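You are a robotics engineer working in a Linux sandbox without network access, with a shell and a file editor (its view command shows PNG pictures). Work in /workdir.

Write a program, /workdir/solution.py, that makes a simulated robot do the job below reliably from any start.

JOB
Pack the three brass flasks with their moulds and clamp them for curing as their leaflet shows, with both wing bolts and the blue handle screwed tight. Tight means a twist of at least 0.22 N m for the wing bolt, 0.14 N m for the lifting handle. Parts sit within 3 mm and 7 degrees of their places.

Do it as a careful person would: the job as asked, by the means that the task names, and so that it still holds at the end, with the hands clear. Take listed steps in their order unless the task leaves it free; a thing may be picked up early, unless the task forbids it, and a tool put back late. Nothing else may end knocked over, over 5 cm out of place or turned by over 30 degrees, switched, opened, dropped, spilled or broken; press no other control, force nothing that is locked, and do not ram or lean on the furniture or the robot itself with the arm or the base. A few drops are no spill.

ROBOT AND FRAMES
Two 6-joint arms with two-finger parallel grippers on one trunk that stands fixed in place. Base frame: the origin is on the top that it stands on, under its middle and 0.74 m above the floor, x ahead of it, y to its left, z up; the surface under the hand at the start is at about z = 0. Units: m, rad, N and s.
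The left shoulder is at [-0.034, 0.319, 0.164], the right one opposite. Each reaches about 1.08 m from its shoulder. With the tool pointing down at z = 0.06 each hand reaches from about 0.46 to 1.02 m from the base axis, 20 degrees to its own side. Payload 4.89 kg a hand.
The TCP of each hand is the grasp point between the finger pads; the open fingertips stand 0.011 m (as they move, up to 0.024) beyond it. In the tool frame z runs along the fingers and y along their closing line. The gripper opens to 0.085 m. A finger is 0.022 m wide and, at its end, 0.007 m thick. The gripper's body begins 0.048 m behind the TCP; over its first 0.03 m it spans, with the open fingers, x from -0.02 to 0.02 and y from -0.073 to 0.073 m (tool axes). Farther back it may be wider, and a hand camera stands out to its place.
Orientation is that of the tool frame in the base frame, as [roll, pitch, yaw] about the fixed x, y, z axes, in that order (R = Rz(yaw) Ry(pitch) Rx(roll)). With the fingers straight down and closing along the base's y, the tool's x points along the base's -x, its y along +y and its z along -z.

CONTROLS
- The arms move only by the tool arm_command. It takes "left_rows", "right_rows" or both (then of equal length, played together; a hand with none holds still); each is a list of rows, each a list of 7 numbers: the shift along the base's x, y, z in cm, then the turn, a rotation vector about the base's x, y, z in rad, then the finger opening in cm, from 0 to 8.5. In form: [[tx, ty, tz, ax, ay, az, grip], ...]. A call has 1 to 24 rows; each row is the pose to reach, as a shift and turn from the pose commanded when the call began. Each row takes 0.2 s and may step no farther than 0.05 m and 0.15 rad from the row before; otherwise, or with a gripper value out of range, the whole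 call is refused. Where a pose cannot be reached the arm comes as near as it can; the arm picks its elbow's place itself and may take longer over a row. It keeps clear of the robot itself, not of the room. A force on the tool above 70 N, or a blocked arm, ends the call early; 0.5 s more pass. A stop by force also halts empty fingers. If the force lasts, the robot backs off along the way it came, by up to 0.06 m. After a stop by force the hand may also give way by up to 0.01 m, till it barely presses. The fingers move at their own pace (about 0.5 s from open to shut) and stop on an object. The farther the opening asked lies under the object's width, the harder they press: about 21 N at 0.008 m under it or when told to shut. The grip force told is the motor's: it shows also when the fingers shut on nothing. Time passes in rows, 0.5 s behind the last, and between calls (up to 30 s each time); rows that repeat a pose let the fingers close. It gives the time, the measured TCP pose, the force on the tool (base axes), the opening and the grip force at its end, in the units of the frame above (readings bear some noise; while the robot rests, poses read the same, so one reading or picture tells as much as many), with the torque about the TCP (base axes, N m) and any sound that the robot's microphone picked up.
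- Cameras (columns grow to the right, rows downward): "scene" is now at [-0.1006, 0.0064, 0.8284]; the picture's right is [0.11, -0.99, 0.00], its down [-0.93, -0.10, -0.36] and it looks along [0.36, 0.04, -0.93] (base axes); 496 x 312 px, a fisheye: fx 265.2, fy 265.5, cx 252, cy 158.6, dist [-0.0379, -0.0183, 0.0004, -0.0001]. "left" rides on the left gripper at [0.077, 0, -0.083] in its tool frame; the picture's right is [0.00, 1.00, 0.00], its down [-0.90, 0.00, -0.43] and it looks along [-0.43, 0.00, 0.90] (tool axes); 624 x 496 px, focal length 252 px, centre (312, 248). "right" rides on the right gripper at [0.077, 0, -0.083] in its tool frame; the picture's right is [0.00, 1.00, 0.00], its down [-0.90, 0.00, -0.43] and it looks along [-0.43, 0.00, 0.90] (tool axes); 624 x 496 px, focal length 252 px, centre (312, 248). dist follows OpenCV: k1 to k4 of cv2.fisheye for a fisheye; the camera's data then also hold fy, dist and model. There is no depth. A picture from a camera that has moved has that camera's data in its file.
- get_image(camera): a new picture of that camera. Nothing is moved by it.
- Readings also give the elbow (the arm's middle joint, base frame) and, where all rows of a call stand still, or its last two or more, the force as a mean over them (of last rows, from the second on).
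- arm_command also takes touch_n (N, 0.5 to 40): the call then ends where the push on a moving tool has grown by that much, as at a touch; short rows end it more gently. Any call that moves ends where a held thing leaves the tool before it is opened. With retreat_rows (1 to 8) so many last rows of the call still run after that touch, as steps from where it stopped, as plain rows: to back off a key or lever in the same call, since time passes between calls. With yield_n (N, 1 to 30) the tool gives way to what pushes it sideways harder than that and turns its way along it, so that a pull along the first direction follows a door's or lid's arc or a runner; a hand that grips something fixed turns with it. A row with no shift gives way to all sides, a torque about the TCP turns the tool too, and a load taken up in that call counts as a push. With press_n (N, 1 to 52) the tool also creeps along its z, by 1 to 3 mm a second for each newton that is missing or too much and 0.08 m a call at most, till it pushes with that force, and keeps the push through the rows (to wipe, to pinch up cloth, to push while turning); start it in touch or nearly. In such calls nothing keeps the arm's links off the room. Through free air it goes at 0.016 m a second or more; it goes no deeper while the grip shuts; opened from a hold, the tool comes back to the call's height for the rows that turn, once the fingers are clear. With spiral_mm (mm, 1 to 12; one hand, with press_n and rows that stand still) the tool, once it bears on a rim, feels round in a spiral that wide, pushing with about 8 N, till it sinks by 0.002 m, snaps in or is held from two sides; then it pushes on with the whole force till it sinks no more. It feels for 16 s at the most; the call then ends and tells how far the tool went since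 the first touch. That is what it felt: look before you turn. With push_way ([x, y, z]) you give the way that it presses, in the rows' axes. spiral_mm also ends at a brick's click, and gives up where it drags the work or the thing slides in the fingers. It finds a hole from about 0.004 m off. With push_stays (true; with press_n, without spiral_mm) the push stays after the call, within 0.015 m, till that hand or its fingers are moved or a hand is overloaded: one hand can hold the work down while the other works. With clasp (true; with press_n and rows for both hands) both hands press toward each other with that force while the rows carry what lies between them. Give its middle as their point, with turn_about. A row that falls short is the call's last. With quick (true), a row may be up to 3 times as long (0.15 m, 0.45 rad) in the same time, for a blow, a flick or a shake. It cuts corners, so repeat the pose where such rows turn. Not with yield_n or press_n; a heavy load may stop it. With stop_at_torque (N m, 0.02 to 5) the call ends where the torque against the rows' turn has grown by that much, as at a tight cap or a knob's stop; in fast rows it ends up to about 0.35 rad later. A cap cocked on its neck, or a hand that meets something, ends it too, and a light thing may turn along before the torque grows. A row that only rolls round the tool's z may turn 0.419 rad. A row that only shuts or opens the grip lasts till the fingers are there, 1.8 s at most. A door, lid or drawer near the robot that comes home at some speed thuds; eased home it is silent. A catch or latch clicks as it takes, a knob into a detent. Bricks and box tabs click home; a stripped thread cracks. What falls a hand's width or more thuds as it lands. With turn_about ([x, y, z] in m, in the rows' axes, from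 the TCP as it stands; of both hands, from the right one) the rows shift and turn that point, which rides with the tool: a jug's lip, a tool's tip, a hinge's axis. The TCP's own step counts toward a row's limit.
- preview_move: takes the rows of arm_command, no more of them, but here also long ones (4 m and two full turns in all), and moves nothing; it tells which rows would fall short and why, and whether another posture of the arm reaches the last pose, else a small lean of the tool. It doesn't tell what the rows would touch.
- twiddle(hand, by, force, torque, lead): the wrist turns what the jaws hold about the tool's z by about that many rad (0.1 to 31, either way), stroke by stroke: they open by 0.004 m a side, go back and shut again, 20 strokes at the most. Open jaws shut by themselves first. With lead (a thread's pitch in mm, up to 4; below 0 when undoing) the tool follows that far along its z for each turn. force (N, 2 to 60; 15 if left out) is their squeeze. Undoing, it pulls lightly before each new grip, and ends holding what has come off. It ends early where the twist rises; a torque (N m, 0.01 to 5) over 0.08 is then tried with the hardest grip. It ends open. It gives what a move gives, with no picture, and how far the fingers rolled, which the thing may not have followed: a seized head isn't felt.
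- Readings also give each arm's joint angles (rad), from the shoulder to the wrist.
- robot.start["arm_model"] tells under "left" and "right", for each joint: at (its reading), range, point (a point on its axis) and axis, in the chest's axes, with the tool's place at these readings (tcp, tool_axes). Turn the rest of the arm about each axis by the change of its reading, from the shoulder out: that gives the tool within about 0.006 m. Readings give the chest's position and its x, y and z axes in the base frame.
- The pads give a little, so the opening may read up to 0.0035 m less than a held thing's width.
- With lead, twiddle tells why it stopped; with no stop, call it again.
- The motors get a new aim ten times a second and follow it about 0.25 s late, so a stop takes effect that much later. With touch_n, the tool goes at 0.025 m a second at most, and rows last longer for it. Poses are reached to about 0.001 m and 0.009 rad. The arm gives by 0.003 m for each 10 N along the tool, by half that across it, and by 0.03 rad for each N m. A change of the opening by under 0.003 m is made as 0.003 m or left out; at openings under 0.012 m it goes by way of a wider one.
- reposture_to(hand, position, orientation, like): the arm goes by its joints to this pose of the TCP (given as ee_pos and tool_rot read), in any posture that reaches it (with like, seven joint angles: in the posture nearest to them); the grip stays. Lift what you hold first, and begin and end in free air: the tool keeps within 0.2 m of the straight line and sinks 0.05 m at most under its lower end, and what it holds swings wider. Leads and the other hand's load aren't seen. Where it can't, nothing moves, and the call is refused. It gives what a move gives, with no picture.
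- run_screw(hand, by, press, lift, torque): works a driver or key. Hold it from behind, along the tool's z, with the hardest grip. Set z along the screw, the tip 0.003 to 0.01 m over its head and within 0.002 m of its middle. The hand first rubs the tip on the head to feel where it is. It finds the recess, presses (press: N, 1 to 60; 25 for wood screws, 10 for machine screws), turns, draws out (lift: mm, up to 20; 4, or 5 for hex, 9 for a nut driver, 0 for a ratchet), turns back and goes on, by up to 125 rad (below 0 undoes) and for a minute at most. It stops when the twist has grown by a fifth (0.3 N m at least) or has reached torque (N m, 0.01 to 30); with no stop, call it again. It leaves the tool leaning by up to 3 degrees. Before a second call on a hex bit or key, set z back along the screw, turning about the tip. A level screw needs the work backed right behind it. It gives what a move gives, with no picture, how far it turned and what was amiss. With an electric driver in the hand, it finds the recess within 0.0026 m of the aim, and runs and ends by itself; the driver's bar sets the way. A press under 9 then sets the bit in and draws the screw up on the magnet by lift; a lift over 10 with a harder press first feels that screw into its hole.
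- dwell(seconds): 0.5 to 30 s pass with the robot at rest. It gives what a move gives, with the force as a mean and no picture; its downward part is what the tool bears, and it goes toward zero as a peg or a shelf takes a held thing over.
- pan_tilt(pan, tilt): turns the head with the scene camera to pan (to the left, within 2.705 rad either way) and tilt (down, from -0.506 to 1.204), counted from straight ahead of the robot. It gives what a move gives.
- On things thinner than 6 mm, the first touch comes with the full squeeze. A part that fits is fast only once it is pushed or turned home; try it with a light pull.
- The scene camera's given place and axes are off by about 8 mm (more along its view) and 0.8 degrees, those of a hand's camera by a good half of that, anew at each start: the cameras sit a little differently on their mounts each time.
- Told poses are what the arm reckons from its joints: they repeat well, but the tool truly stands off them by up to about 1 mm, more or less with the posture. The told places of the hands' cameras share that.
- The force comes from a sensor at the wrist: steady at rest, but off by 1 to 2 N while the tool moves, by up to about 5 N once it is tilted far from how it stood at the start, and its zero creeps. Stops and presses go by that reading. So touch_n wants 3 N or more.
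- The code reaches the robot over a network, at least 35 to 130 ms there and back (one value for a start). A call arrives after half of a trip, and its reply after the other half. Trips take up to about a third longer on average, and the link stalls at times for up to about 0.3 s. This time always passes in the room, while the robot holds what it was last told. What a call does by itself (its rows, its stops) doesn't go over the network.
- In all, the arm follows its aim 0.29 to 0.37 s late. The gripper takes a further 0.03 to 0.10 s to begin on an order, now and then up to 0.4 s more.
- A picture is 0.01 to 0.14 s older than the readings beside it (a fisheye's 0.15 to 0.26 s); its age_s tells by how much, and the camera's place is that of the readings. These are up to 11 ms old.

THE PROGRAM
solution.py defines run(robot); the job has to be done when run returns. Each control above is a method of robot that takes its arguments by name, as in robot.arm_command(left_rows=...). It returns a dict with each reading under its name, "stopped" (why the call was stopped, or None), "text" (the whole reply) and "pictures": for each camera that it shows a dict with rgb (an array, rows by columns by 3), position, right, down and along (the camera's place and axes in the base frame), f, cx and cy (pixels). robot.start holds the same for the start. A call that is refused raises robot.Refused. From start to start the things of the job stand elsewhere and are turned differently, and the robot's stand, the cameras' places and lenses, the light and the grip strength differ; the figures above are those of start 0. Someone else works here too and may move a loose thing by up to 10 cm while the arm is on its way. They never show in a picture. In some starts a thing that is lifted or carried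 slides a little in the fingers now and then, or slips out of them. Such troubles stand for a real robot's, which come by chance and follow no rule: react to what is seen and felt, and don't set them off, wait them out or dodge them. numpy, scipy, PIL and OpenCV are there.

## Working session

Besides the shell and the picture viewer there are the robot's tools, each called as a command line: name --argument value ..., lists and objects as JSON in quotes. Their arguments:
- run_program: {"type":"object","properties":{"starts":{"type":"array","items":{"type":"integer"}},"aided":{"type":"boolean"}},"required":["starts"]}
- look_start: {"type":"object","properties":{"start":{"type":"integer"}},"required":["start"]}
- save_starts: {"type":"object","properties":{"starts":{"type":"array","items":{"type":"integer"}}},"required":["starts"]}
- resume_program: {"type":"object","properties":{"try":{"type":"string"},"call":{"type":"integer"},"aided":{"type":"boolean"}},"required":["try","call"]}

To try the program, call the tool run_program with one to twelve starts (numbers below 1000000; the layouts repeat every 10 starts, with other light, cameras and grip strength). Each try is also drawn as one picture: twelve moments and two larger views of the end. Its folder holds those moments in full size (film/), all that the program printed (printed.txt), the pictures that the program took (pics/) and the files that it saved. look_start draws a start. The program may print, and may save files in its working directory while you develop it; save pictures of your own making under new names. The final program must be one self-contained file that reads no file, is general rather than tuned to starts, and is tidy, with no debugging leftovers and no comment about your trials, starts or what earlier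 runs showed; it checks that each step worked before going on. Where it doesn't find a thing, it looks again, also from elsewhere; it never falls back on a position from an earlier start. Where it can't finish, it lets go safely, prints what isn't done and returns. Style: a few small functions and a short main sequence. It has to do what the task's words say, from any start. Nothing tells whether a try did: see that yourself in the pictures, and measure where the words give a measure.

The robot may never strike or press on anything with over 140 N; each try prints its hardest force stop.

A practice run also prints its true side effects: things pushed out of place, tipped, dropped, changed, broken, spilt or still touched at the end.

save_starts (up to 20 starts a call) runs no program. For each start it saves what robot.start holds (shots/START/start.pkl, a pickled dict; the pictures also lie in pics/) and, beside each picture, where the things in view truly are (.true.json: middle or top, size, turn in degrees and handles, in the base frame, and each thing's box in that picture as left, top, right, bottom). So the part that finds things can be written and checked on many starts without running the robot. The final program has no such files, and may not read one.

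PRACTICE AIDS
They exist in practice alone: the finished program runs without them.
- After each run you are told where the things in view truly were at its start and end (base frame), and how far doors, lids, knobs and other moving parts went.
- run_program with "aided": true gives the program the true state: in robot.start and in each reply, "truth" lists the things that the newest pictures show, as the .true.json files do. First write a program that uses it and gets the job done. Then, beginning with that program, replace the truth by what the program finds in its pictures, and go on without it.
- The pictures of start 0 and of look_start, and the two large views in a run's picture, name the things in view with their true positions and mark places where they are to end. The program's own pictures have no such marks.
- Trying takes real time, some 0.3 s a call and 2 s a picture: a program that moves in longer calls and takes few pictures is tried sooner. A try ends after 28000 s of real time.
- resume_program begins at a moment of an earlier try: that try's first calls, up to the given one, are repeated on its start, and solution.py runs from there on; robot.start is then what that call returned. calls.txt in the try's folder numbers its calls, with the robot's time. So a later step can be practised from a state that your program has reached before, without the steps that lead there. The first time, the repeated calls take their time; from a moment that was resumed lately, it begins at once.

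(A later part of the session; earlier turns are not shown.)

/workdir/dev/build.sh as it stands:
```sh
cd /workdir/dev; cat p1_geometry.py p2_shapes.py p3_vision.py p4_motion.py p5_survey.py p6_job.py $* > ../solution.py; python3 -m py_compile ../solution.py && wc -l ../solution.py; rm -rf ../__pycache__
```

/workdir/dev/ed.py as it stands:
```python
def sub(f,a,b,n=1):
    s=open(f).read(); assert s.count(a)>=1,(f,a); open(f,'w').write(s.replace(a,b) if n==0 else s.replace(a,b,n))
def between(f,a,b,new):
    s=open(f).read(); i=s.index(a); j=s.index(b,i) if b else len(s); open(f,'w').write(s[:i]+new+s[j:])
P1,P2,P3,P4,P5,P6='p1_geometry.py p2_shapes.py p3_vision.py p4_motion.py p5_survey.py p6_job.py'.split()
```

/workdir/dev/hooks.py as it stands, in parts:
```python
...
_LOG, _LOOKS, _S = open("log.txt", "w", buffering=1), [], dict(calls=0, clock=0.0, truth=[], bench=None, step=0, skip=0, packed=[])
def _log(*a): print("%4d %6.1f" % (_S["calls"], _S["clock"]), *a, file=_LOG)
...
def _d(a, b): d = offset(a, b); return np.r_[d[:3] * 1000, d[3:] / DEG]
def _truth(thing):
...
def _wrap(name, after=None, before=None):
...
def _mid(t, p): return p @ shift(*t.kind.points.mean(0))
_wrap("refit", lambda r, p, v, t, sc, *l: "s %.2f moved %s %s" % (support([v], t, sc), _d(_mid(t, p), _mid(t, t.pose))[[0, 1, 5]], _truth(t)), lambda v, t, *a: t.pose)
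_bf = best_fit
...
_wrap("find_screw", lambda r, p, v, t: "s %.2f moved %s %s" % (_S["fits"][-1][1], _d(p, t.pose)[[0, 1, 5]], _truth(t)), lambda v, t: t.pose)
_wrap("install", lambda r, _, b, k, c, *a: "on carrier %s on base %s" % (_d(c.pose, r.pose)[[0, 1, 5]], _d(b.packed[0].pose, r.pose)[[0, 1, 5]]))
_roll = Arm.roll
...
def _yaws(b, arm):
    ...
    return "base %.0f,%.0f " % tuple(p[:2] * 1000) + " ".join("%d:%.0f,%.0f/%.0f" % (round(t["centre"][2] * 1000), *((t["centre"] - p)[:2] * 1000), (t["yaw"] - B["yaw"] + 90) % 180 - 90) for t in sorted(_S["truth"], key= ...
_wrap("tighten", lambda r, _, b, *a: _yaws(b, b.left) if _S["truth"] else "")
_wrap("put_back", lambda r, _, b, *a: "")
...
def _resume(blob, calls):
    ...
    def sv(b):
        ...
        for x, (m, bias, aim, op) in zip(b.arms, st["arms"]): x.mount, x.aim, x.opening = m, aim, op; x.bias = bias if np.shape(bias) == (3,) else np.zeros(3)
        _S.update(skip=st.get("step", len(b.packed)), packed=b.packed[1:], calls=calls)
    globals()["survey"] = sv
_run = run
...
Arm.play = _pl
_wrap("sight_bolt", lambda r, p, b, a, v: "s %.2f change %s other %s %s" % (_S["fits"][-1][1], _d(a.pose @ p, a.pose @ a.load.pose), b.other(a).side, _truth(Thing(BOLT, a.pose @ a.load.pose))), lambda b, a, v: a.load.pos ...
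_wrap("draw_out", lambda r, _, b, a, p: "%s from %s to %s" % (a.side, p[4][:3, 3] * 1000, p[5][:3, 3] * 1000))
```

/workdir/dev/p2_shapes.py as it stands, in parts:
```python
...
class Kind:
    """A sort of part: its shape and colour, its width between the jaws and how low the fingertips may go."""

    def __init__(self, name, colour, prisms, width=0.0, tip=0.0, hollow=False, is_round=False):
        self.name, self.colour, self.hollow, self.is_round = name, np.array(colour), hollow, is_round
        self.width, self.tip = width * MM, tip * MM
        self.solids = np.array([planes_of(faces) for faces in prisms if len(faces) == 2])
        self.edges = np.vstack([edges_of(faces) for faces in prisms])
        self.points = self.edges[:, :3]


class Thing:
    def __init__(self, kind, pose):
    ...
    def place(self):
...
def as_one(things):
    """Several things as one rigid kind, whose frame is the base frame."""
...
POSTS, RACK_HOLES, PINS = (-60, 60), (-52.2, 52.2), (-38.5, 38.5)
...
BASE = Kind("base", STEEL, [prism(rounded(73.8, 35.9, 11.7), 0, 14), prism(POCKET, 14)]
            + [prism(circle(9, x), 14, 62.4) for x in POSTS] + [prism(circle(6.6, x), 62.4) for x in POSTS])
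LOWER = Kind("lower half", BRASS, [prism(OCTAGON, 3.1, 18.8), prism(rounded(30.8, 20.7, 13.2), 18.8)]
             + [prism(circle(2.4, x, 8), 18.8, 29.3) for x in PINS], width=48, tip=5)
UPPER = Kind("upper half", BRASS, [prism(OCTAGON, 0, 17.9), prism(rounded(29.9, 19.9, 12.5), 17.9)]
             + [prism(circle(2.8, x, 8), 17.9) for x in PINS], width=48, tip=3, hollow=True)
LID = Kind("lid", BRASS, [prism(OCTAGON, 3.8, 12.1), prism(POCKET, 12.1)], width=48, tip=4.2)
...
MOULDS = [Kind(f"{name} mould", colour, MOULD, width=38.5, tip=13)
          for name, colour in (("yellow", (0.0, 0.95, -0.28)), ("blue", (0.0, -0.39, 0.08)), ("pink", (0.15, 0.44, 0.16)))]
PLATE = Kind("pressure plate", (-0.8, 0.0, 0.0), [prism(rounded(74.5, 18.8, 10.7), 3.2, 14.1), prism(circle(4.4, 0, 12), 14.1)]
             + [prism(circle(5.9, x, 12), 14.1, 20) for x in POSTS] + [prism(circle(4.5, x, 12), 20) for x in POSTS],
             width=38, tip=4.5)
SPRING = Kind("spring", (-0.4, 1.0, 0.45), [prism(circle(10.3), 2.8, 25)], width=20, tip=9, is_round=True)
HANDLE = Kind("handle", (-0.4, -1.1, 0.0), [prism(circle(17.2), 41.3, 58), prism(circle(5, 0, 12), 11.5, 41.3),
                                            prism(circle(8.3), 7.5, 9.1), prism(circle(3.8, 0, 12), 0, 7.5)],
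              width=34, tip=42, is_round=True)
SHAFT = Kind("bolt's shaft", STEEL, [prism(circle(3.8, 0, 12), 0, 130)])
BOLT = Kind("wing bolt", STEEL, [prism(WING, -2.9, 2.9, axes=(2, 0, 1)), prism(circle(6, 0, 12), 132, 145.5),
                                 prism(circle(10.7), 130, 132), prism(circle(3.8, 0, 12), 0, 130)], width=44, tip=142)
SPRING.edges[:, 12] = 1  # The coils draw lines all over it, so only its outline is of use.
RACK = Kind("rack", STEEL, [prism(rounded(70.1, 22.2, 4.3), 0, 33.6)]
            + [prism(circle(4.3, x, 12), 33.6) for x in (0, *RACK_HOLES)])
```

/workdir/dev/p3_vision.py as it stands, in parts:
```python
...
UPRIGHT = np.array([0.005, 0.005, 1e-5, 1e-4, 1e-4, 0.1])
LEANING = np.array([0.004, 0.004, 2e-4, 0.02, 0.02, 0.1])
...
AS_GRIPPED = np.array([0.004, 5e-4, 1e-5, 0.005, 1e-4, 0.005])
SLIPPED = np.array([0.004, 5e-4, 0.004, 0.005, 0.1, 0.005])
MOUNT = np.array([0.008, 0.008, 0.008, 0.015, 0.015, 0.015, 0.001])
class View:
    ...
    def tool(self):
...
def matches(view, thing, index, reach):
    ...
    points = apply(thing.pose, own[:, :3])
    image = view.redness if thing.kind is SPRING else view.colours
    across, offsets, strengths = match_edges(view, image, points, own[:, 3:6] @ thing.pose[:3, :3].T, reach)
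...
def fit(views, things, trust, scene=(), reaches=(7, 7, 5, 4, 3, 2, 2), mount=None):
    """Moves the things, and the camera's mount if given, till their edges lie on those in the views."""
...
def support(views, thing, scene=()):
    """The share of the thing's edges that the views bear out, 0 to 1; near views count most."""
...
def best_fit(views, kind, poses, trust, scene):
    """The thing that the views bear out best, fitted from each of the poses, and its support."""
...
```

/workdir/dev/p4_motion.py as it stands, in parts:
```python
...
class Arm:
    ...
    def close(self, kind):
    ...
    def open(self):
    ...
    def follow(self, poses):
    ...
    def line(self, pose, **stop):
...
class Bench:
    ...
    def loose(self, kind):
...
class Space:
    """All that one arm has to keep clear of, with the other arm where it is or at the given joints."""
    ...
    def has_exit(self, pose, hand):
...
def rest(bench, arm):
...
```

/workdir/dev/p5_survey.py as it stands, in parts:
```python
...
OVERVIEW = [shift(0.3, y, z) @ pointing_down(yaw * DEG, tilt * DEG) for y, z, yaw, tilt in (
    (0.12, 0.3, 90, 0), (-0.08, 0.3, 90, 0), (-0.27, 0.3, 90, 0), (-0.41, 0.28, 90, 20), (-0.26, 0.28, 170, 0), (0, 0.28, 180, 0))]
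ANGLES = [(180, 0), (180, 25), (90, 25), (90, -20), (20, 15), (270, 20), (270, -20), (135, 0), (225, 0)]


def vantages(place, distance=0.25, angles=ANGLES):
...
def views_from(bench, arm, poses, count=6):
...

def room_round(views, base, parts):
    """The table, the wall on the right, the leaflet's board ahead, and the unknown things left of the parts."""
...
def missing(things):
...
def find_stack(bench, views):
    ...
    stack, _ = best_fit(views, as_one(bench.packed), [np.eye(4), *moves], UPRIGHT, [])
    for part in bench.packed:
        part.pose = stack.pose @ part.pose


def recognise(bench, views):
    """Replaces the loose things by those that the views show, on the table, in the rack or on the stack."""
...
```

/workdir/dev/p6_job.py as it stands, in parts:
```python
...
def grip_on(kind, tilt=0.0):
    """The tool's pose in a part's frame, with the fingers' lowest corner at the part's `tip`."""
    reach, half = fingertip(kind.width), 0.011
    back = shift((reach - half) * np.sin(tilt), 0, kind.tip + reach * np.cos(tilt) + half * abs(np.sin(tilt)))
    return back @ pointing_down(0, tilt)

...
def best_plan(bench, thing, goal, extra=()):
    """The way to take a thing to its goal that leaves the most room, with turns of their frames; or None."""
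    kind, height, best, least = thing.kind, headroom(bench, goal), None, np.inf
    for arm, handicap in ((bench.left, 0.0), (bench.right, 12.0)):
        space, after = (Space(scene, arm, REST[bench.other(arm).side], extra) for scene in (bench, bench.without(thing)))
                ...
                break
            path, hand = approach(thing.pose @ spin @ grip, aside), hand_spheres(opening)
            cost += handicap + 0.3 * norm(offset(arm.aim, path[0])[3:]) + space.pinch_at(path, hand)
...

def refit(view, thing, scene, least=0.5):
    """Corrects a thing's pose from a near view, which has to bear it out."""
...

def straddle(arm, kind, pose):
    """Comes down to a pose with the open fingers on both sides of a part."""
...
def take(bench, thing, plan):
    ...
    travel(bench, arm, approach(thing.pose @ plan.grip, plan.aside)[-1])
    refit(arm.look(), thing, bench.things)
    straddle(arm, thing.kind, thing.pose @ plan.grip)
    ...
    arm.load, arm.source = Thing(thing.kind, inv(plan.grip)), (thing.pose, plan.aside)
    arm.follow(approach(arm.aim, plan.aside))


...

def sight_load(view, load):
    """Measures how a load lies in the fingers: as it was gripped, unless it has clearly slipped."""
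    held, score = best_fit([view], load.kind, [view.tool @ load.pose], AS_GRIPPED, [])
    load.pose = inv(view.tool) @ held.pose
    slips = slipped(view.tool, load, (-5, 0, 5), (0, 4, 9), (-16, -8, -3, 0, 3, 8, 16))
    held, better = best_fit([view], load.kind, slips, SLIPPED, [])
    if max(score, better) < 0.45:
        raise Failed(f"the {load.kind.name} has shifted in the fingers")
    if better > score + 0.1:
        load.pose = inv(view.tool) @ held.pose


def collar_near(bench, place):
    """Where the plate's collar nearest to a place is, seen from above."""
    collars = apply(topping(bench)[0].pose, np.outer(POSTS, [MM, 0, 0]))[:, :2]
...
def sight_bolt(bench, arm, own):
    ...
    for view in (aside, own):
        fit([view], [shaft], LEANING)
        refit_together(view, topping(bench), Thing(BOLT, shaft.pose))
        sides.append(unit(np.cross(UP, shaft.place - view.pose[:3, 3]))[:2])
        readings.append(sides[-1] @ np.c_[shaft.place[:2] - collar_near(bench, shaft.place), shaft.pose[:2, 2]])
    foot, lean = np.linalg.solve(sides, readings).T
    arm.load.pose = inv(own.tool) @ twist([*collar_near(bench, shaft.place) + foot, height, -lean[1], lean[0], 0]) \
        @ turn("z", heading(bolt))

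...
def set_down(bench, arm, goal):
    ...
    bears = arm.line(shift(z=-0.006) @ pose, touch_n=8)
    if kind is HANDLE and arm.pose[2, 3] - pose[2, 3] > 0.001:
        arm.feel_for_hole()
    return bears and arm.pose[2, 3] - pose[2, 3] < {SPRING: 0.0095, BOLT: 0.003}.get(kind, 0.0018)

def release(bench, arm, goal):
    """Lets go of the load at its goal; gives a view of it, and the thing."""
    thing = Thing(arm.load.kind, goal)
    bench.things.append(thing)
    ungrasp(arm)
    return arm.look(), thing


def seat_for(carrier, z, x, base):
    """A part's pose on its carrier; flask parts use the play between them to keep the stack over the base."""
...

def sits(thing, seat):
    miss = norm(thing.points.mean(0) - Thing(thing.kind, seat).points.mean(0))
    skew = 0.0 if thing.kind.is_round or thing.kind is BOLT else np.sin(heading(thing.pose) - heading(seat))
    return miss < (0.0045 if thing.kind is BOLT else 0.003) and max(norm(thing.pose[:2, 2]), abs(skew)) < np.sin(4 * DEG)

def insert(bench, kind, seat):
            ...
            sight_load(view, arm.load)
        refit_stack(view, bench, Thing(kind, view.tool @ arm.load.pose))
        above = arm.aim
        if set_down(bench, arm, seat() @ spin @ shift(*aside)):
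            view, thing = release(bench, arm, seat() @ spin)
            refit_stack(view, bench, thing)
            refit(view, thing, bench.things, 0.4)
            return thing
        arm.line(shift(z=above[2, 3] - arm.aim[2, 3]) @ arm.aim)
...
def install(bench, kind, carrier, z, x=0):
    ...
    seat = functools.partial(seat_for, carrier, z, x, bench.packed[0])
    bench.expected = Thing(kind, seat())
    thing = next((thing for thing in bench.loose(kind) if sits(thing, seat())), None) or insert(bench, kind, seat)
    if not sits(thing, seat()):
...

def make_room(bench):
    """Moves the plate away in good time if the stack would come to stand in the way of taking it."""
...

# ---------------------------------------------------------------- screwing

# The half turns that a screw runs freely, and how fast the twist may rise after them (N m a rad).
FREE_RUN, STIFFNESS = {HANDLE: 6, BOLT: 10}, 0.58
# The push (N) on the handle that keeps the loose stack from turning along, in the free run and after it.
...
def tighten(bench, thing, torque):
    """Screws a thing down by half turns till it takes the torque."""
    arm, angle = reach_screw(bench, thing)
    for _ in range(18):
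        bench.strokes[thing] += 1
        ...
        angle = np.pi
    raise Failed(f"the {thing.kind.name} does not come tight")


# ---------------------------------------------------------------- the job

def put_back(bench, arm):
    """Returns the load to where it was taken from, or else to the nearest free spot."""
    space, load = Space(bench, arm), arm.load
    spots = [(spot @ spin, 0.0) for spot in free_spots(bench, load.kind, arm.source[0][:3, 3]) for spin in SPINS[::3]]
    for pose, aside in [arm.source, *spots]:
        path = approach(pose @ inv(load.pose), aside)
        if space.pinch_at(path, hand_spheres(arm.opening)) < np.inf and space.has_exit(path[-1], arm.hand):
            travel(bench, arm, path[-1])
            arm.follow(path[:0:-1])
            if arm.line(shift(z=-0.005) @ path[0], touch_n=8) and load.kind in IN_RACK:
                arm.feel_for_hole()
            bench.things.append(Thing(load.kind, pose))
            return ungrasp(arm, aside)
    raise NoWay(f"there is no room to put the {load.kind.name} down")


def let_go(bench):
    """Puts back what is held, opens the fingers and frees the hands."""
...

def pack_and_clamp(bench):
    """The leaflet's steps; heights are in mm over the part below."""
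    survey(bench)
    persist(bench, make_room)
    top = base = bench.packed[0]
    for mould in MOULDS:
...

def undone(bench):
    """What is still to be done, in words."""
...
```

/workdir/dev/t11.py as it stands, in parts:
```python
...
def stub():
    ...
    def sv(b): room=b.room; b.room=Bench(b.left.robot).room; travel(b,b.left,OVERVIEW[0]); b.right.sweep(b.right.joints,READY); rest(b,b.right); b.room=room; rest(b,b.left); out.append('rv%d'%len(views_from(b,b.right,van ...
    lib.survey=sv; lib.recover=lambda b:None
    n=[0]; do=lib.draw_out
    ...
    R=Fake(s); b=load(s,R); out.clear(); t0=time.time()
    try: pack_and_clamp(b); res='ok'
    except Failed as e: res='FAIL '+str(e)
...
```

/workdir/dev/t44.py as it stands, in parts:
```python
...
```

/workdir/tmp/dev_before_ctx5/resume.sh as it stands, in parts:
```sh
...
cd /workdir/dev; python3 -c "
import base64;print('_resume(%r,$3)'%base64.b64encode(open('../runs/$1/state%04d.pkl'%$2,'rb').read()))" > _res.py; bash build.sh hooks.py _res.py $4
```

```bash
cd /workdir/dev; python3 t43.py "[(1.1,.6),(1.1,2),(1.0,2)]" "[(10.3,2.8,25),(10.15,2.6,24.8),(10.3,3,24.6)]"
```

```text
1.1 0.6 10.3 2.8 25 mean [0.94, -0.17, 0.67, -0.15, 0.89, -0.05] min [0.87, 0.38, 0.84] sd [0.55, 0.46, 0.55]
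1.1 0.6 10.15 2.6 24.8 mean [0.94, -0.23, 0.65, -0.23, 0.83, -0.02] min [0.88, 0.38, 0.74] sd [0.52, 0.44, 0.57]
1.1 0.6 10.3 3 24.6 mean [0.95, -0.26, 0.64, -0.19, 0.88, -0.1] min [0.88, 0.41, 0.83] sd [0.53, 0.45, 0.56]
1.1 2 10.3 2.8 25 mean [0.94, -0.17, 0.67, -0.15, 0.89, -0.05] min [0.87, 0.38, 0.84] sd [0.55, 0.46, 0.55]
1.1 2 10.15 2.6 24.8 mean [0.94, -0.23, 0.65, -0.23, 0.83, -0.02] min [0.88, 0.38, 0.74] sd [0.52, 0.44, 0.57]
1.1 2 10.3 3 24.6 mean [0.95, -0.26, 0.64, -0.19, 0.88, -0.1] min [0.88, 0.41, 0.83] sd [0.53, 0.45, 0.56]
1.0 2 10.3 2.8 25 mean [0.93, -0.17, 0.64, -0.15, 0.89, 0.03] min [0.85, 0.4, 0.83] sd [0.54, 0.45, 0.5]
1.0 2 10.15 2.6 24.8 mean [0.93, -0.23, 0.58, -0.18, 0.8, 0.06] min [0.84, 0.37, 0.74] sd [0.53, 0.43, 0.54]
1.0 2 10.3 3 24.6 mean [0.94, -0.27, 0.57, -0.12, 0.87, 0.0] min [0.88, 0.4, 0.8] sd [0.53, 0.44, 0.5]
```

```bash
cd /workdir/dev; sed -i 's/self.redness = .*/self.redness = np.maximum(np.exp(red) - 1.1 * np.exp(green), 0)/' p3_vision.py; python3 t44.py | cut -c1-120; cat ../runs/026_start*/log.txt | python3 -c "
import sys,re,collections,numpy as np
D=collections.defaultdict(list)
for l in sys.stdin:
    m=re.search(r' refit (.*?) ?(0\.\d)? s ([\d.]+)',l)
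    if m: D[m[1],m[2]].append(float(m[3]))
for k,v in sorted(D.items(),key=str): print(k,len(v),np.sort(v)[:5],np.median(v))
"; grep -h "FAILED" ../runs/026_start*/log.txt | grep refit | cut -c13- | sort | uniq -c
```

```text
start10 260 0.87 [ 0.3 -1.2] [-0.1 -0.1 -0.3] t0 | loose 0.87 [ 0.3 -1.1  0.1  0.1  0.3]
start10 273 0.86 [ 0.1 -0.1] [-0.4 -0.5 -0.3] t0 | loose 0.91 [ 0.7 -0.1  0.4 -0.  -1.7]
start11 232 0.09 [0.3 0.8] [ -1.7 -22.4   2.7] t90 | loose 0.09 [ 0.4  0.7 -0.3  0.  -0. ]
start11 246 0.94 [ 0.3 -0.5] [-0.3  0.7 -0.3] t0 | loose 0.94 [ 0.3 -0.2  0.3  0.8  0.2]
start12 238 0.93 [-0.8 -1.5] [ 0.1 -1.3 -0.3] t0 | loose 0.98 [-1.  -1.8 -1.5 -0.8  0.5]
start12 251 0.00 [0. 0.] [ 36.7 114.2  -0.3] t0 | loose 0.00 [0. 0. 0. 0. 0.]
start13 254 0.91 [-0.1 -0.6] [ 0.9 -0.2 -0.3] t0 | loose 0.94 [-0.  -0.7  1.2  0.6 -0.7]
start13 268 0.67 [0.6 2. ] [ 0.5 -0.8 -3.3] t21 | loose 0.70 [ 0.3  1.1  1.9 -0.3  0.7]
start14 258 0.91 [-0.4 -0.1] [-0.1  0.6 -0.3] t0 | loose 0.92 [-0.8 -0.6  0.9  0.2  0.6]
start14 271 0.00 [0. 0.] [  2.5 119.9  -0.3] t0 | loose 0.00 [0. 0. 0. 0. 0.]
start15 460 0.00 [0. 0.] [-199.2 -249.2  154.7] t0 | loose 0.00 [0. 0. 0. 0. 0.]
start15 474 0.84 [-0.6  1.8] [-0.   0.4  0.7] t2 | loose 0.93 [-0.5  1.2 -0.6 -1.7  0.5]
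start17 272 0.05 [ 0.9 -4.2] [  6.4 -26.4   2.6] t90 | loose 0.05 [ 1.2 -3.7  1.3 -0.2 -0.1]
start18 236 0.10 [-1.1 -0.7] [ -4.2 -25.7   2.7] t90 | loose 0.10 [-1.1 -0.6  0.2 -0.   0.1]
start18 250 0.00 [0. 0.]  | loose 0.00 [0. 0. 0. 0. 0.]
start19 236 0.84 [0.2 0.3] [ 1.   0.9 -0.3] t0 | loose 0.95 [0.1 0.5 3.3 0.7 0.1]
start19 249 0.86 [-0.1  0.6] [-0.   0.7 -0.3] t0 | loose 0.97 [-0.8  0.6  4.   0.2  1.8]
start5 300 0.95 [0.2 0.6] [ 0.3 -0.2 -0.3] t0 | loose 0.97 [ 0.1  0.7  0.7 -0.4  0.3]
start5 313 0.91 [-0.7 -0. ] [ 0.3 -0.9 -0.3] t0 | loose 0.95 [-1.2  0.2  0.9  0.4  0.8]
start8 274 0.89 [-0.5 -0.5] [ 0.  -0.1 -0.3] t0 | loose 0.91 [-0.5 -0.6  1.5  1.1  0.1]
start8 307 0.89 [ 0.2 -1.5] [ 0.8  0.4 -0.3] t0 | loose 0.92 [ 0.3 -1.6  2.5  0.3 -0.5]
('base', '0.3') 393 [0.38 0.43 0.44 0.44 0.45] 0.66
('blue mould', '0.4') 11 [0.45 0.48 0.49 0.54 0.55] 0.6
('blue mould', None) 12 [0.7  0.7  0.7  0.72 0.73] 0.77
('handle', '0.4') 8 [0.71 0.73 0.73 0.77 0.78] 0.775
('handle', None) 8 [0.69 0.71 0.72 0.73 0.76] 0.745
('lid', '0.4') 36 [0.51 0.71 0.72 0.72 0.73] 0.785
('lid', None) 41 [0.7  0.71 0.74 0.75 0.75] 0.82
('lower half', '0.4') 36 [0.61 0.62 0.69 0.7  0.71] 0.75
('lower half', None) 38 [0.67 0.69 0.7  0.7  0.71] 0.77
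('pink mould', '0.4') 12 [0.51 0.55 0.55 0.55 0.62] 0.635
('pink mould', None) 12 [0.61 0.66 0.68 0.7  0.7 ] 0.715
('pressure plate', '0.3') 157 [0.37 0.46 0.48 0.48 0.48] 0.61
('pressure plate', '0.4') 12 [0.5  0.61 0.66 0.67 0.68] 0.705
('pressure plate', None) 12 [0.51 0.58 0.63 0.65 0.65] 0.685
('spring', '0.4') 17 [0.41 0.45 0.49 0.49 0.51] 0.59
('spring', None) 30 [0.51 0.52 0.61 0.61 0.62] 0.705
('upper half', '0.4') 36 [0.59 0.6  0.6  0.62 0.65] 0.7
('upper half', None) 36 [0.6  0.67 0.68 0.69 0.7 ] 0.79
('wing bolt', '0.4') 13 [0.42 0.58 0.59 0.59 0.66] 0.71
('wing bolt', None) 16 [0.66 0.68 0.7  0.73 0.74] 0.78
('yellow mould', '0.4') 12 [0.58 0.68 0.69 0.7  0.73] 0.75
('yellow mould', None) 12 [0.62 0.65 0.65 0.69 0.7 ] 0.715
      1 refit  blue mould  0.4 FAILED the blue mould is not where it should be
      1 refit  lower half  FAILED the lower half is not where it should be
      4 refit  spring  0.4 FAILED the spring is not where it should be
      8 refit  spring  FAILED the spring is not where it should be
      1 refit  upper half  FAILED the upper half is not where it should be
```

```bash
cd /workdir/dev; cat > e21.py <<'E'
from ed import *
# kinds
sub(P2,'''        self.width, self.tip = width * MM, tip * MM
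''','''        self.width, self.tip, self.is_coil = width * MM, tip * MM, is_coil
''')
sub(P2,'hollow=False, is_round=False):','hollow=False, is_round=False, is_coil=False):')
sub(P2,'''        self.points = self.edges[:, :3]


class''','''        self.edges[:, 12] += is_coil
        self.points = self.edges[:, :3]


class''')
sub(P2,'''SPRING.edges[:, 12] = 1  # The coils draw lines all over it, so only its outline is of use.
''','')
sub(P2,'width=20, tip=9, is_round=True)','width=20, tip=9, is_round=True, is_coil=True)')
sub(P2,'''    """A sort of part: its shape and colour, its width between the jaws and how low the fingertips may go."""
''','''    """A sort of part: its shape and colour, its width between the jaws and how low the fingertips may go.

    A coil has lines all over it, so only its red outline is matched.
    """
''')
sub(P3,'view.redness if thing.kind is SPRING else','view.redness if thing.kind.is_coil else')
# grips
sub(P6,'''    back = shift((reach - half) * np.sin(tilt), 0, kind.tip + reach * np.cos(tilt) + half * abs(np.sin(tilt)))
    return back @ pointing_down(0, tilt)''','''    tips = shift(-np.clip(2.5 * half * np.sin(tilt), -0.0075, 0.0075), 0, kind.tip + half * abs(np.sin(tilt)))
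    return tips @ pointing_down(0, tilt) @ shift(z=-reach)''')
sub(P6,'''with the fingers' lowest corner at the part's `tip`."""''','''with the fingers' lowest corner at its `tip` and, if tilted, near its middle."""''')
sub(P6,'''approach(thing.pose @ spin @ grip, aside), hand_spheres(opening)''','''approach(thing.pose @ spin @ grip, aside, lift), hand_spheres(opening)''')
sub(P6,'''    kind, height, best, least = thing.kind, headroom(bench, goal), None, np.inf
''','''    kind, lift, height, best, least = thing.kind, headroom(bench, thing.pose), headroom(bench, goal), None, np.inf
''')
sub(P6,'''    arm.follow(approach(arm.aim, plan.aside))
''','''    arm.follow(approach(arm.aim, plan.aside, headroom(bench, thing.pose)))
''')
between(P6,'def refit(view','def straddle','''def refit(views, parts, scene, least):
    """Corrects the poses of parts that move as one from near views, which have to bear them out."""
    whole, others = Thing(as_one(parts), np.eye(4)), [thing for thing in scene if thing not in parts]
    fit(views, [whole], LEANING if parts[0].kind is BOLT else UPRIGHT, others)
    if support(views, whole, others) < (0.75 if whole.kind.is_coil else least):
        raise Failed(f"the {whole.kind.name} is not where it should be")
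    for part in parts:
        part.pose = whole.pose @ part.pose


def topping(bench):
    """The plate and what lies on it; till that is packed, all that is packed."""
    first = max(k for k, part in enumerate(bench.packed) if part.kind in (BASE, PLATE))
    return [part for part in bench.packed[first:] if part.kind is not BOLT]


def refit_stack(views, bench, *covers):
    refit(views, topping(bench), [*bench.packed, *covers], 0.3)


''')
sub(P6,'refit(arm.look(), thing, bench.things)','refit([arm.look()], [thing], bench.things, 0.5)')
between(P6,'def sight_load','def collar_near','''def sight_load(view, load):
    """Measures how a load lies in the fingers: as it was gripped, unless it has clearly slipped."""
    gripped, is_coil = view.tool @ load.pose, load.kind.is_coil
    held, score = best_fit([view], load.kind, [gripped], AS_GRIPPED, [])
    ways = ([0], (0, 4, 9), [0]) if is_coil else ((-5, 0, 5), (0, 4, 9), (-16, -8, -3, 0, 3, 8, 16))
    slid, better = best_fit([view], load.kind, slipped(view.tool, load, *ways), SLID if is_coil else SLIPPED, [])
    change = offset(gripped, slid.pose)
    has_slipped = (abs(change[2]) > 0.0025 or norm(change[3:]) > 2 * DEG) and (is_coil or better > score + 0.1)
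    if (better - 0.12 if has_slipped and not is_coil else max(score, better)) < (0.3 if is_coil else 0.45):
        raise Failed(f"the {load.kind.name} has shifted in the fingers")
    load.pose = inv(view.tool) @ (slid if has_slipped else held).pose


''')
sub(P3,'SLIPPED = ','SLID = np.array([5e-5, 5e-4, 0.004, 0.005, 1e-4, 0.005])\nSLIPPED = ')
sub(P6,'''        fit([view], [shaft], LEANING)
        refit_together(view, topping(bench), Thing(BOLT, shaft.pose))
        sides.append(unit(np.cross(UP, shaft.place - view.pose[:3, 3]))[:2])
''','''        sides.append(unit(np.cross(UP, shaft.place - view.pose[:3, 3]))[:2])
        poses = [shift(*sides[-1] * step * MM) @ shaft.pose for step in (-8, -4, 0, 4, 8)]
        shaft, _ = best_fit([view], SHAFT, poses, LEANING, [])
        refit_stack([view], bench, Thing(BOLT, shaft.pose))
''')
sub(P6,'''    if kind is HANDLE and arm.pose[2, 3] - pose[2, 3] > 0.001:
''','''    if arm.pose[2, 3] - pose[2, 3] > {HANDLE: 0.001, SPRING: 0.003}.get(kind, np.inf):
''')
sub(P6,'{SPRING: 0.0095, BOLT: 0.003}','{SPRING: 0.003, BOLT: 0.003}')
sub(P6,'''    """Lets go of the load at its goal; gives a view of it, and the thing."""
    thing = Thing(arm.load.kind, goal)
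    bench.things.append(thing)
    ungrasp(arm)
    return arm.look(), thing
''','''    """Lets go of the load at its goal; gives the thing."""
    bench.things.append(Thing(arm.load.kind, goal))
    ungrasp(arm)
    return bench.things[-1]
''')
sub(P6,'(0.0045 if thing.kind is BOLT','(0.006 if thing.kind is BOLT')
sub(P6,'refit_stack(view, bench, Thing(kind, view.tool @ arm.load.pose))','refit_stack([view], bench, Thing(kind, view.tool @ arm.load.pose))')
sub(P6,'''            view, thing = release(bench, arm, seat() @ spin)
            refit_stack(view, bench, thing)
            refit(view, thing, bench.things, 0.4)
''','''            thing, views = release(bench, arm, seat() @ spin), [arm.look()]
            refit_stack(views, bench, thing)
            refit(views, [thing], bench.things, 0.4)
''')
sub(P6,'''    bench.expected = Thing(kind, seat())
    thing = next(''','''    for part in bench.packed:
        if part.kind is kind and norm(part.place - seat()[:3, 3]) < 0.02:
            return part
    bench.expected = Thing(kind, seat())
    thing = next(''')
between(P6,'def make_room','''

# ---------------------------------------------------------------- screwing''','''def make_room(bench, plate):
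    """Moves the plate away in good time if the stack would come to stand in the way of taking it."""
    if plate.place[2] < 0.005 and hardship(bench, plate) > 5:
        for spot in free_spots(bench, PLATE, plate.place):
            if hardship(bench, Thing(PLATE, spot)) < 4 and (plan := best_plan(bench, plate, spot)):
                arm, spot = plan.arm, spot @ plan.end_spin
                take(bench, plate, plan)
                sight_load(hover(bench, arm, spot), arm.load)
                set_down(bench, arm, spot)
                plate = release(bench, arm, spot)
                return refit([arm.look()], [plate], bench.things, 0.5)
''')
sub(P6,'{HANDLE: 6, BOLT: 10}','{HANDLE: 7, BOLT: 10}')
sub(P6,'''    arm, angle = reach_screw(bench, thing)
    for _ in range(18):''','''    if bench.torques[thing] >= torque:
        return
    arm, angle = reach_screw(bench, thing)
    for _ in range(18):''')
sub(P6,'''    raise Failed(f"the {thing.kind.name} does not come tight")
''','''    raise Failed(f"the {thing.kind.name} does not come tight")


def square_up(bench, plate, handle):
    """Screwing the handle in twists the plate; this brings it back over the base, by the handle."""
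    base = bench.packed[0]
    for _ in range(4):
        views = views_of_stack(bench, 3)
        refit(views, [base], bench.things, 0.3)
        refit_stack(views, bench)
        way = drift(plate.pose, base.pose)
        if norm(way[:3]) < 0.0015 and abs(way[5]) < 1.2 * DEG:
            return
        arm, _ = reach_screw(bench, handle)
        arm.close(HANDLE)
        arm.play([way / 2, way])
        ungrasp(arm)
        move = moved(plate.pose, way) @ inv(plate.pose)
        for part in topping(bench):
            part.pose = move @ part.pose
''')
between(P6,'def seat_for','def sits','''def drift(pose, base):
    """The shift and turn that would bring a pose squarely over the base's."""
    return np.r_[(base - pose)[:2, 3], 0, 0, 0, (heading(base) - heading(pose) + np.pi / 2) % np.pi - np.pi / 2]


def seat_for(carrier, z, x, base):
    """A part's pose on its carrier; flask parts use the play between them to keep the stack over the base."""
    pose = carrier.pose @ shift(x * MM, 0, z * MM)
    play = np.array([0.7 * MM] * 3 + [1.0 * DEG] * 3) * (carrier.kind not in (BASE, PLATE))
    return moved(pose, np.clip(0.6 * drift(pose, base.pose), -play, play))


''')
between(P6,'def let_go','def undone','''def rise_clear(bench, arm):
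    """Rises straight up till the hand, with its load, has a way on."""
    for _ in range(6):
        if not Space(bench, arm).has_exit(arm.aim, arm.hand):
            arm.line(shift(z=0.025) @ arm.aim)


def let_go(bench):
    """Puts back what is held, opens the fingers and frees the hands."""
    for arm in bench.arms:
        if arm.load:
            rise_clear(bench, arm)
            put_back(bench, arm)
        arm.open()
        rise_clear(bench, arm)


def recover(bench):
    """Lets go and finds the things anew."""
    let_go(bench)
    views = views_from(bench, bench.left, OVERVIEW)
    find_stack(bench, views)
    views += views_of_stack(bench, 3)
    refit_stack(views[-3:], bench)
    bench.packed = [part for part in bench.packed if not part.kind.is_coil or support(views, part, bench.packed) > 0.4]
    search(bench, views)


def pack_and_clamp(bench):
    """The leaflet's steps, passing over those that are done; heights are in mm over the part below."""
    for plate in bench.loose(PLATE):
        make_room(bench, plate)
    top = base = bench.packed[0]
    for mould in MOULDS:
        lower = install(bench, LOWER, top, 11 if top is base else 9.05)
        install(bench, mould, lower, 7)
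        upper = install(bench, UPPER, lower, 19)
        top = install(bench, LID, upper, 15)
    plate = install(bench, PLATE, top, 9.05)
    for x in POSTS:
        install(bench, SPRING, plate, 15, x)
    handle = install(bench, HANDLE, plate, 11.8)
    tighten(bench, handle, TIGHT[HANDLE])
    if missing(bench.packed).count(BOLT) == 2:
        square_up(bench, plate, handle)
    first, second = [install(bench, BOLT, base, 58, x) for x in POSTS]
    for bolt, torque in ((first, SNUG), (second, TIGHT[BOLT]), (first, TIGHT[BOLT])):
        tighten(bench, bolt, torque)
    for arm in bench.arms:
        rest(bench, arm)


def persist(bench):
    """Does the job; after a mishap it looks round and takes it up again, as long as it gets on."""
    mishaps = collections.Counter()
    while max(mishaps.values(), default=0) < 8:
        try:
            if mishaps:
                recover(bench)
            return pack_and_clamp(bench)
        except Failed as mishap:
            print(f"Looking again: {mishap}.")
            mishaps[len(bench.packed)] += 1
    raise Failed("too many mishaps in one step")


''')
sub(P6,'''        pack_and_clamp(bench)
        print("Done.")''','''        survey(bench)
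        persist(bench)
        print("Done.")''')
sub(P5,'def room_round','''def views_of_stack(bench, count):
    """Views of the stack from aslant."""
    middle = np.r_[bench.packed[0].place[:2], max(part.place[2] for part in bench.packed) * 0.7]
    return views_from(bench, bench.left, vantages(middle, 0.28, ASLANT), count)


def room_round''')
sub(P5,'''(135, 0), (225, 0)]
''','''(135, 0), (225, 0)]
ASLANT = [(180, 20), (120, 25), (60, 20), (240, 20), (0, 10), (180, 0), (90, 0), (270, 0)]
''')
E
python3 e21.py; bash build.sh; grep -n "refit_together\|refit(" p*.py
```

```text
1413 ../solution.py
p6_job.py:95:def refit(views, parts, scene, least):
p6_job.py:112:    refit(views, topping(bench), [*bench.packed, *covers], 0.3)
p6_job.py:133:    refit([arm.look()], [thing], bench.things, 0.5)
p6_job.py:276:            refit(views, [thing], bench.things, 0.4)
p6_job.py:306:                return refit([arm.look()], [plate], bench.things, 0.5)
p6_job.py:396:        refit(views, [base], bench.things, 0.3)
```

```bash
cd /workdir/dev; cat > e22.py <<'E'
from ed import *
H='hooks.py'
between(H,'_wrap("refit"','_bf = ','''_wrap("refit", lambda r, p, v, t, sc, *l: "%s+%d s %.2f moved %s %s" % (t[0].kind.name, len(t) - 1, support(v, Thing(as_one(t), np.eye(4)), [x for x in sc if x not in t]), _d(_mid(t[0], p), _mid(t[0], t[0].pose))[[0, 1, 5]], _truth(t[0])), lambda v, t, *a: t[0].pose)
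''')
between(H,'_wrap("install"','_roll = ','''_wrap("insert", lambda r, _, b, k, seat: "on seat %s on base %s" % (_d(seat(), r.pose)[[0, 1, 5]], _d(b.packed[0].pose, r.pose)[[0, 1, 5]]), lambda b, k, seat: _save(b, k.name))
''')
between(H,'_wrap("tighten"','_init = ','''_wrap("tighten", lambda r, n, b, *a: _yaws(b, b.left) if _S["truth"] and n < _S["calls"] else "", lambda b, t, q: (b.torques[t] < q and _save(b, "tighten"), _S["calls"])[1])
_wrap("square_up", lambda r, _, b, *a: _yaws(b, b.left) if _S["truth"] else "", lambda b, *a: _save(b, "square up"))
_wrap("put_back", lambda r, _, b, *a: "")
_wrap("recover", lambda r, _, b: [(t.kind.name[:5], (t.place * 1000).round().tolist(), round(np.arccos(min(t.pose[2, 2], 1)) / DEG)) for t in b.things if t not in b.packed and (t.pose[2, 2] < .999 or t.place[2] > .005)], lambda b: _save(b, "recover"))
def _save(b, what):
    _pk.dump(dict(things=[(t.kind.name, t.pose) for t in b.things], packed=[b.things.index(t) for t in b.packed], room=b.room, arms=[(x.mount, x.bias, x.aim, x.opening) for x in b.arms], work=[(b.strokes[t], b.torques[t]) for t in b.packed], expected=b.expected and (b.expected.kind.name, b.expected.pose)), open("state%04d.pkl" % _S["calls"], "wb"))
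    _log("==", what)
''')
sub(H,'''        _S.update(skip=st.get("step", len(b.packed)), packed=b.packed[1:], calls=calls)
''','''        for t, (n, q) in zip(b.packed, st.get("work", [])): b.strokes[t], b.torques[t] = n, q
        if st.get("expected"): b.expected = Thing(K[st["expected"][0]], st["expected"][1])
        _S.update(calls=calls)
''')
sub(H,'''_S["fits"][-1][1], _d(a.pose @ p''','''min(f[1] for f in _S["fits"]), _d(a.pose @ p''')
sub('t11.py','try: pack_and_clamp(b); res','try: lib.survey(b); persist(b); res')
sub('t11.py','lib.survey=sv;','lib.survey=sv; su=lib.views_of_stack; lib.views_of_stack=lambda b,n:(lambda v:out.append("sv"+",".join("%.0f"%(heading(x.tool)/DEG%360) for x in v)) or v)(su(b,n));')
E
python3 e22.py; bash par.sh t11.py
```

```text
0 ok t 476 cpu 24 rv7 low yel upp-32x-12 lid+16x-12(12) low blu upp lid+8 low pin-8 upp lid pre-48 spr spr han+8(6) turn:l sv180,120,60 win side-90 win+24 side-90 turn:l turn:l turn:l
1 ok t 418 cpu 20 rv4 low yel-8 upp lid+8 low blu upp lid+8 low pin upp lid pre+24 spr spr han(3) turn:l sv180,120,60 win side-90 win+24 side-90 turn:l turn:l turn:l
2 ok t 418 cpu 21 rv4 low+8^ yel upp lid-32 low blu upp lid+16 low pin upp lid pre spr spr han+8(6) turn:l sv180,120,60 win+8 side-90 win+32 side-90 turn:l turn:l turn:l
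Looking again: the lid had to be slid out of a cramped place.
3 ok t 456 cpu 36 rv7 low yel-8 upp lid+8 low blu-8 upp lid low pin upp DRAWl[0.045 0.026 0.   ] yaw7 tilt15 lid pre spr spr han+8(6) turn:l sv180,120,60 win side-90 win+24 side-120 turn:l turn:l turn:l
4 ok t 428 cpu 23 rv4 low yel upp+16 lid+16 low blu upp lid+8 low pin-8 upp lid pre spr+8 spr han+8(5) turn:l sv180,120,60 win side-90 win+24 side-120 turn:l turn:l turn:l
5 ok t 429 cpu 21 rv4 low yel upp lid+16 low blu upp lid low pin+40(3) upp lid pre-16 spr spr han(3) turn:l sv180,120,60 win side-90 win+16 side-120 turn:l turn:l turn:l
Looking again: the upper half had to be slid out of a cramped place.
6 ok t 567 cpu 63 rv8 low yel upp-24 lidR low blu upp lidR-24 low pin DRAWr[0.052 0.    0.   ] yaw4 tilt30 upp+24(8) lid+8 pre spr+8 spr hanR(3) turn:l sv120,60,180 winR side+120 winR+24 side-60 turn:l turn:r turn:l
Looking again: the lid had to be slid out of a cramped place.
7 ok t 454 cpu 43 rv7 low-24 yel upp+8 lid low blu upp lid low pin upp DRAWl[0.045 0.026 0.   ] yaw40 tilt30 lid+8 pre+8 spr spr han+8(5) turn:l sv180,120,60 win side-90 win+24 side-120 turn:l turn:l turn:l
8 ok t 436 cpu 24 rv7 low+16 yel upp lid+16s(7) low blu upp lid low pin upp lid+8 pre-32 spr spr han+8(6) turn:l sv180,120,60 win side-90 win+24 side-120 turn:l turn:l turn:l
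9 ok t 430 cpu 22 rv4 low+32x12 yel upp lid-40x-12(4) low blu upp lid low pin upp lid pre spr spr han+8(5) turn:l sv180,120,60 win side-90 win+24 side-90 turn:l turn:l turn:l
```

```bash
cd /workdir/dev; cat > t46.py <<'E'
from t42 import *
class A: pass
for run in sorted(glob.glob('../runs/026*')+glob.glob('../runs/02[345]*')):
    run=os.path.basename(run)
    try: L=looks(run)
    except Exception: continue
    ks=sorted(L)
    for i,c in enumerate(ks[:-1]):
        l=L[c]; n=L[ks[i+1]]
        if not(l['load'] and l['load'][0]=='wing bolt' and n['side']!=l['side']): continue
        own,aside=view_of(l),view_of(n); b=A(); b.things=scene_of(l); b.packed=[b.things[k] for k in l['packed']]; arm=A(); arm.aim=l['aim']; arm.load=Thing(BOLT,l['load'][1]); b.other=lambda a:a
        lib.views_from=lambda *a:[aside]; lib.rest=lambda *a:None; S=[]; bf=best_fit
        def bf2(*a): r=bf(*a); S.append(r[1]); return r
        lib.best_fit=bf2; a=own.tool@arm.load.pose
        try: sight_bolt(b,arm,own)
        except Failed as e: print(run,c,e); continue
        h=own.tool@arm.load.pose; t=Thing(BOLT,h); ch=d6(a,h); R=own.tool[:3,:3]
        print(run[4:],c,np.round(S,2).tolist(),'change',ch[:5],'in tool',(R.T@ch[:3])[:2],truth(n,t,'bolt'),'tilt %.1f'%(np.arccos(h[2,2])/DEG))
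E
python3 t46.py
```

```text
start10 377 [0.81, 0.81, 0.67] change [ 0.7 -3.9 -0.  -1.3 -0.3] in tool [ 3.8 -1. ]  tilt 1.4
start10 402 [0.92, 0.93, 0.79] change [ 0.4  2.9  0.   1.3 -0.2] in tool [2.7 0.2]  tilt 1.6
start11 350 [0.8, 0.8, 0.72] change [-0.  -1.9 -0.  -0.6 -0.1] in tool [ 1.9 -0.1]  tilt 0.5
start11 374 [0.63, 0.67, 0.83] change [ 0.6  1.7  0.  -0.  -0.2] in tool [1.6 0.6]  tilt 0.2
start13 373 [0.82, 0.83, 0.73] change [ 0.2 -3.6  0.1 -1.3 -0.1] in tool [ 3.6 -0.3]  tilt 1.0
start15 587 [0.87, 0.87, 0.6] change [ 1.   4.1  0.   1.7 -0.4] in tool [4.  1.3]  tilt 1.6
start15 632 [0.87, 0.88, 0.81] change [ 0.7  3.9  0.1  1.5 -0.3] in tool [3.7 0.9]  tilt 1.2
start15 643 [0.88, 0.9, 0.79] change [ 0.1 -1.2  0.1  0.  -0.1] in tool [-1.2  0. ]  tilt 0.3
start18 356 [0.79, 0.79, 0.74] change [-0.9 -3.3  0.  -1.1  0.4] in tool [3.3 0.8]  tilt 1.3
start18 379 [0.74, 0.74, 0.8] change [-0.5  0.2  0.   0.4  0.1] in tool [ 0.2 -0.5]  tilt 0.3
start19 387 [0.71, 0.72, 0.49] change [ 0.   5.5  0.1  2.2 -0.2] in tool [ 5.4 -0.9]  tilt 1.9
start19 409 [0.7, 0.7, 0.74] change [-0.6  3.2  0.   1.4  0.2] in tool [ 2.8 -1.1]  tilt 1.3
start19 421 [0.84, 0.84, 0.63] change [ 4.5 -0.9 -0.   0.5  1.6] in tool [-0.2  4.6]  tilt 1.5
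start19 434 [0.87, 0.87, 0.64] change [ 4.7 -0.3 -0.   0.4  1.5] in tool [0.4 4.7]  tilt 1.5
start19 447 [0.84, 0.84, 0.69] change [4.9 0.6 0.  0.6 1.6] in tool [1.2 4.7]  tilt 1.6
start19 459 [0.84, 0.85, 0.67] change [ 4.5 -0.5 -0.   0.7  2. ] in tool [0.2 4.5]  tilt 1.8
start19 472 [0.74, 0.74, 0.7] change [ 4.9 -0.2  0.   0.5  1.4] in tool [0.5 4.9]  tilt 1.5
start5 418 [0.83, 0.85, 0.66] change [ 1.4  3.   0.1  1.3 -0.6] in tool [2.9 1.6]  tilt 1.3
start5 441 [0.87, 0.89, 0.83] change [-0.8  3.1  0.1  0.7  0.2] in tool [ 3.  -0.6]  tilt 0.6
start5 455 [0.88, 0.87, 0.81] change [ 0.2 -7.6 -0.  -2.9 -0.1] in tool [-7.3 -0.2]  tilt 3.0
start5 470 [0.87, 0.87, 0.81] change [ 0.1 -7.9 -0.1 -3.  -0.1] in tool [-7.6 -0.4]  tilt 3.0
start8 410 [0.84, 0.86, 0.69] change [-0.4 -2.9  0.1 -1.2  0.2] in tool [2.9 0.4]  tilt 1.2
start8 433 [0.83, 0.83, 0.79] change [ 1.  -2.4 -0.  -0.2 -0.5] in tool [-2.2  1. ]  tilt 0.5
```

```bash
cd /workdir/dev; bash build.sh hooks.py
```

```text
1513 ../solution.py
```

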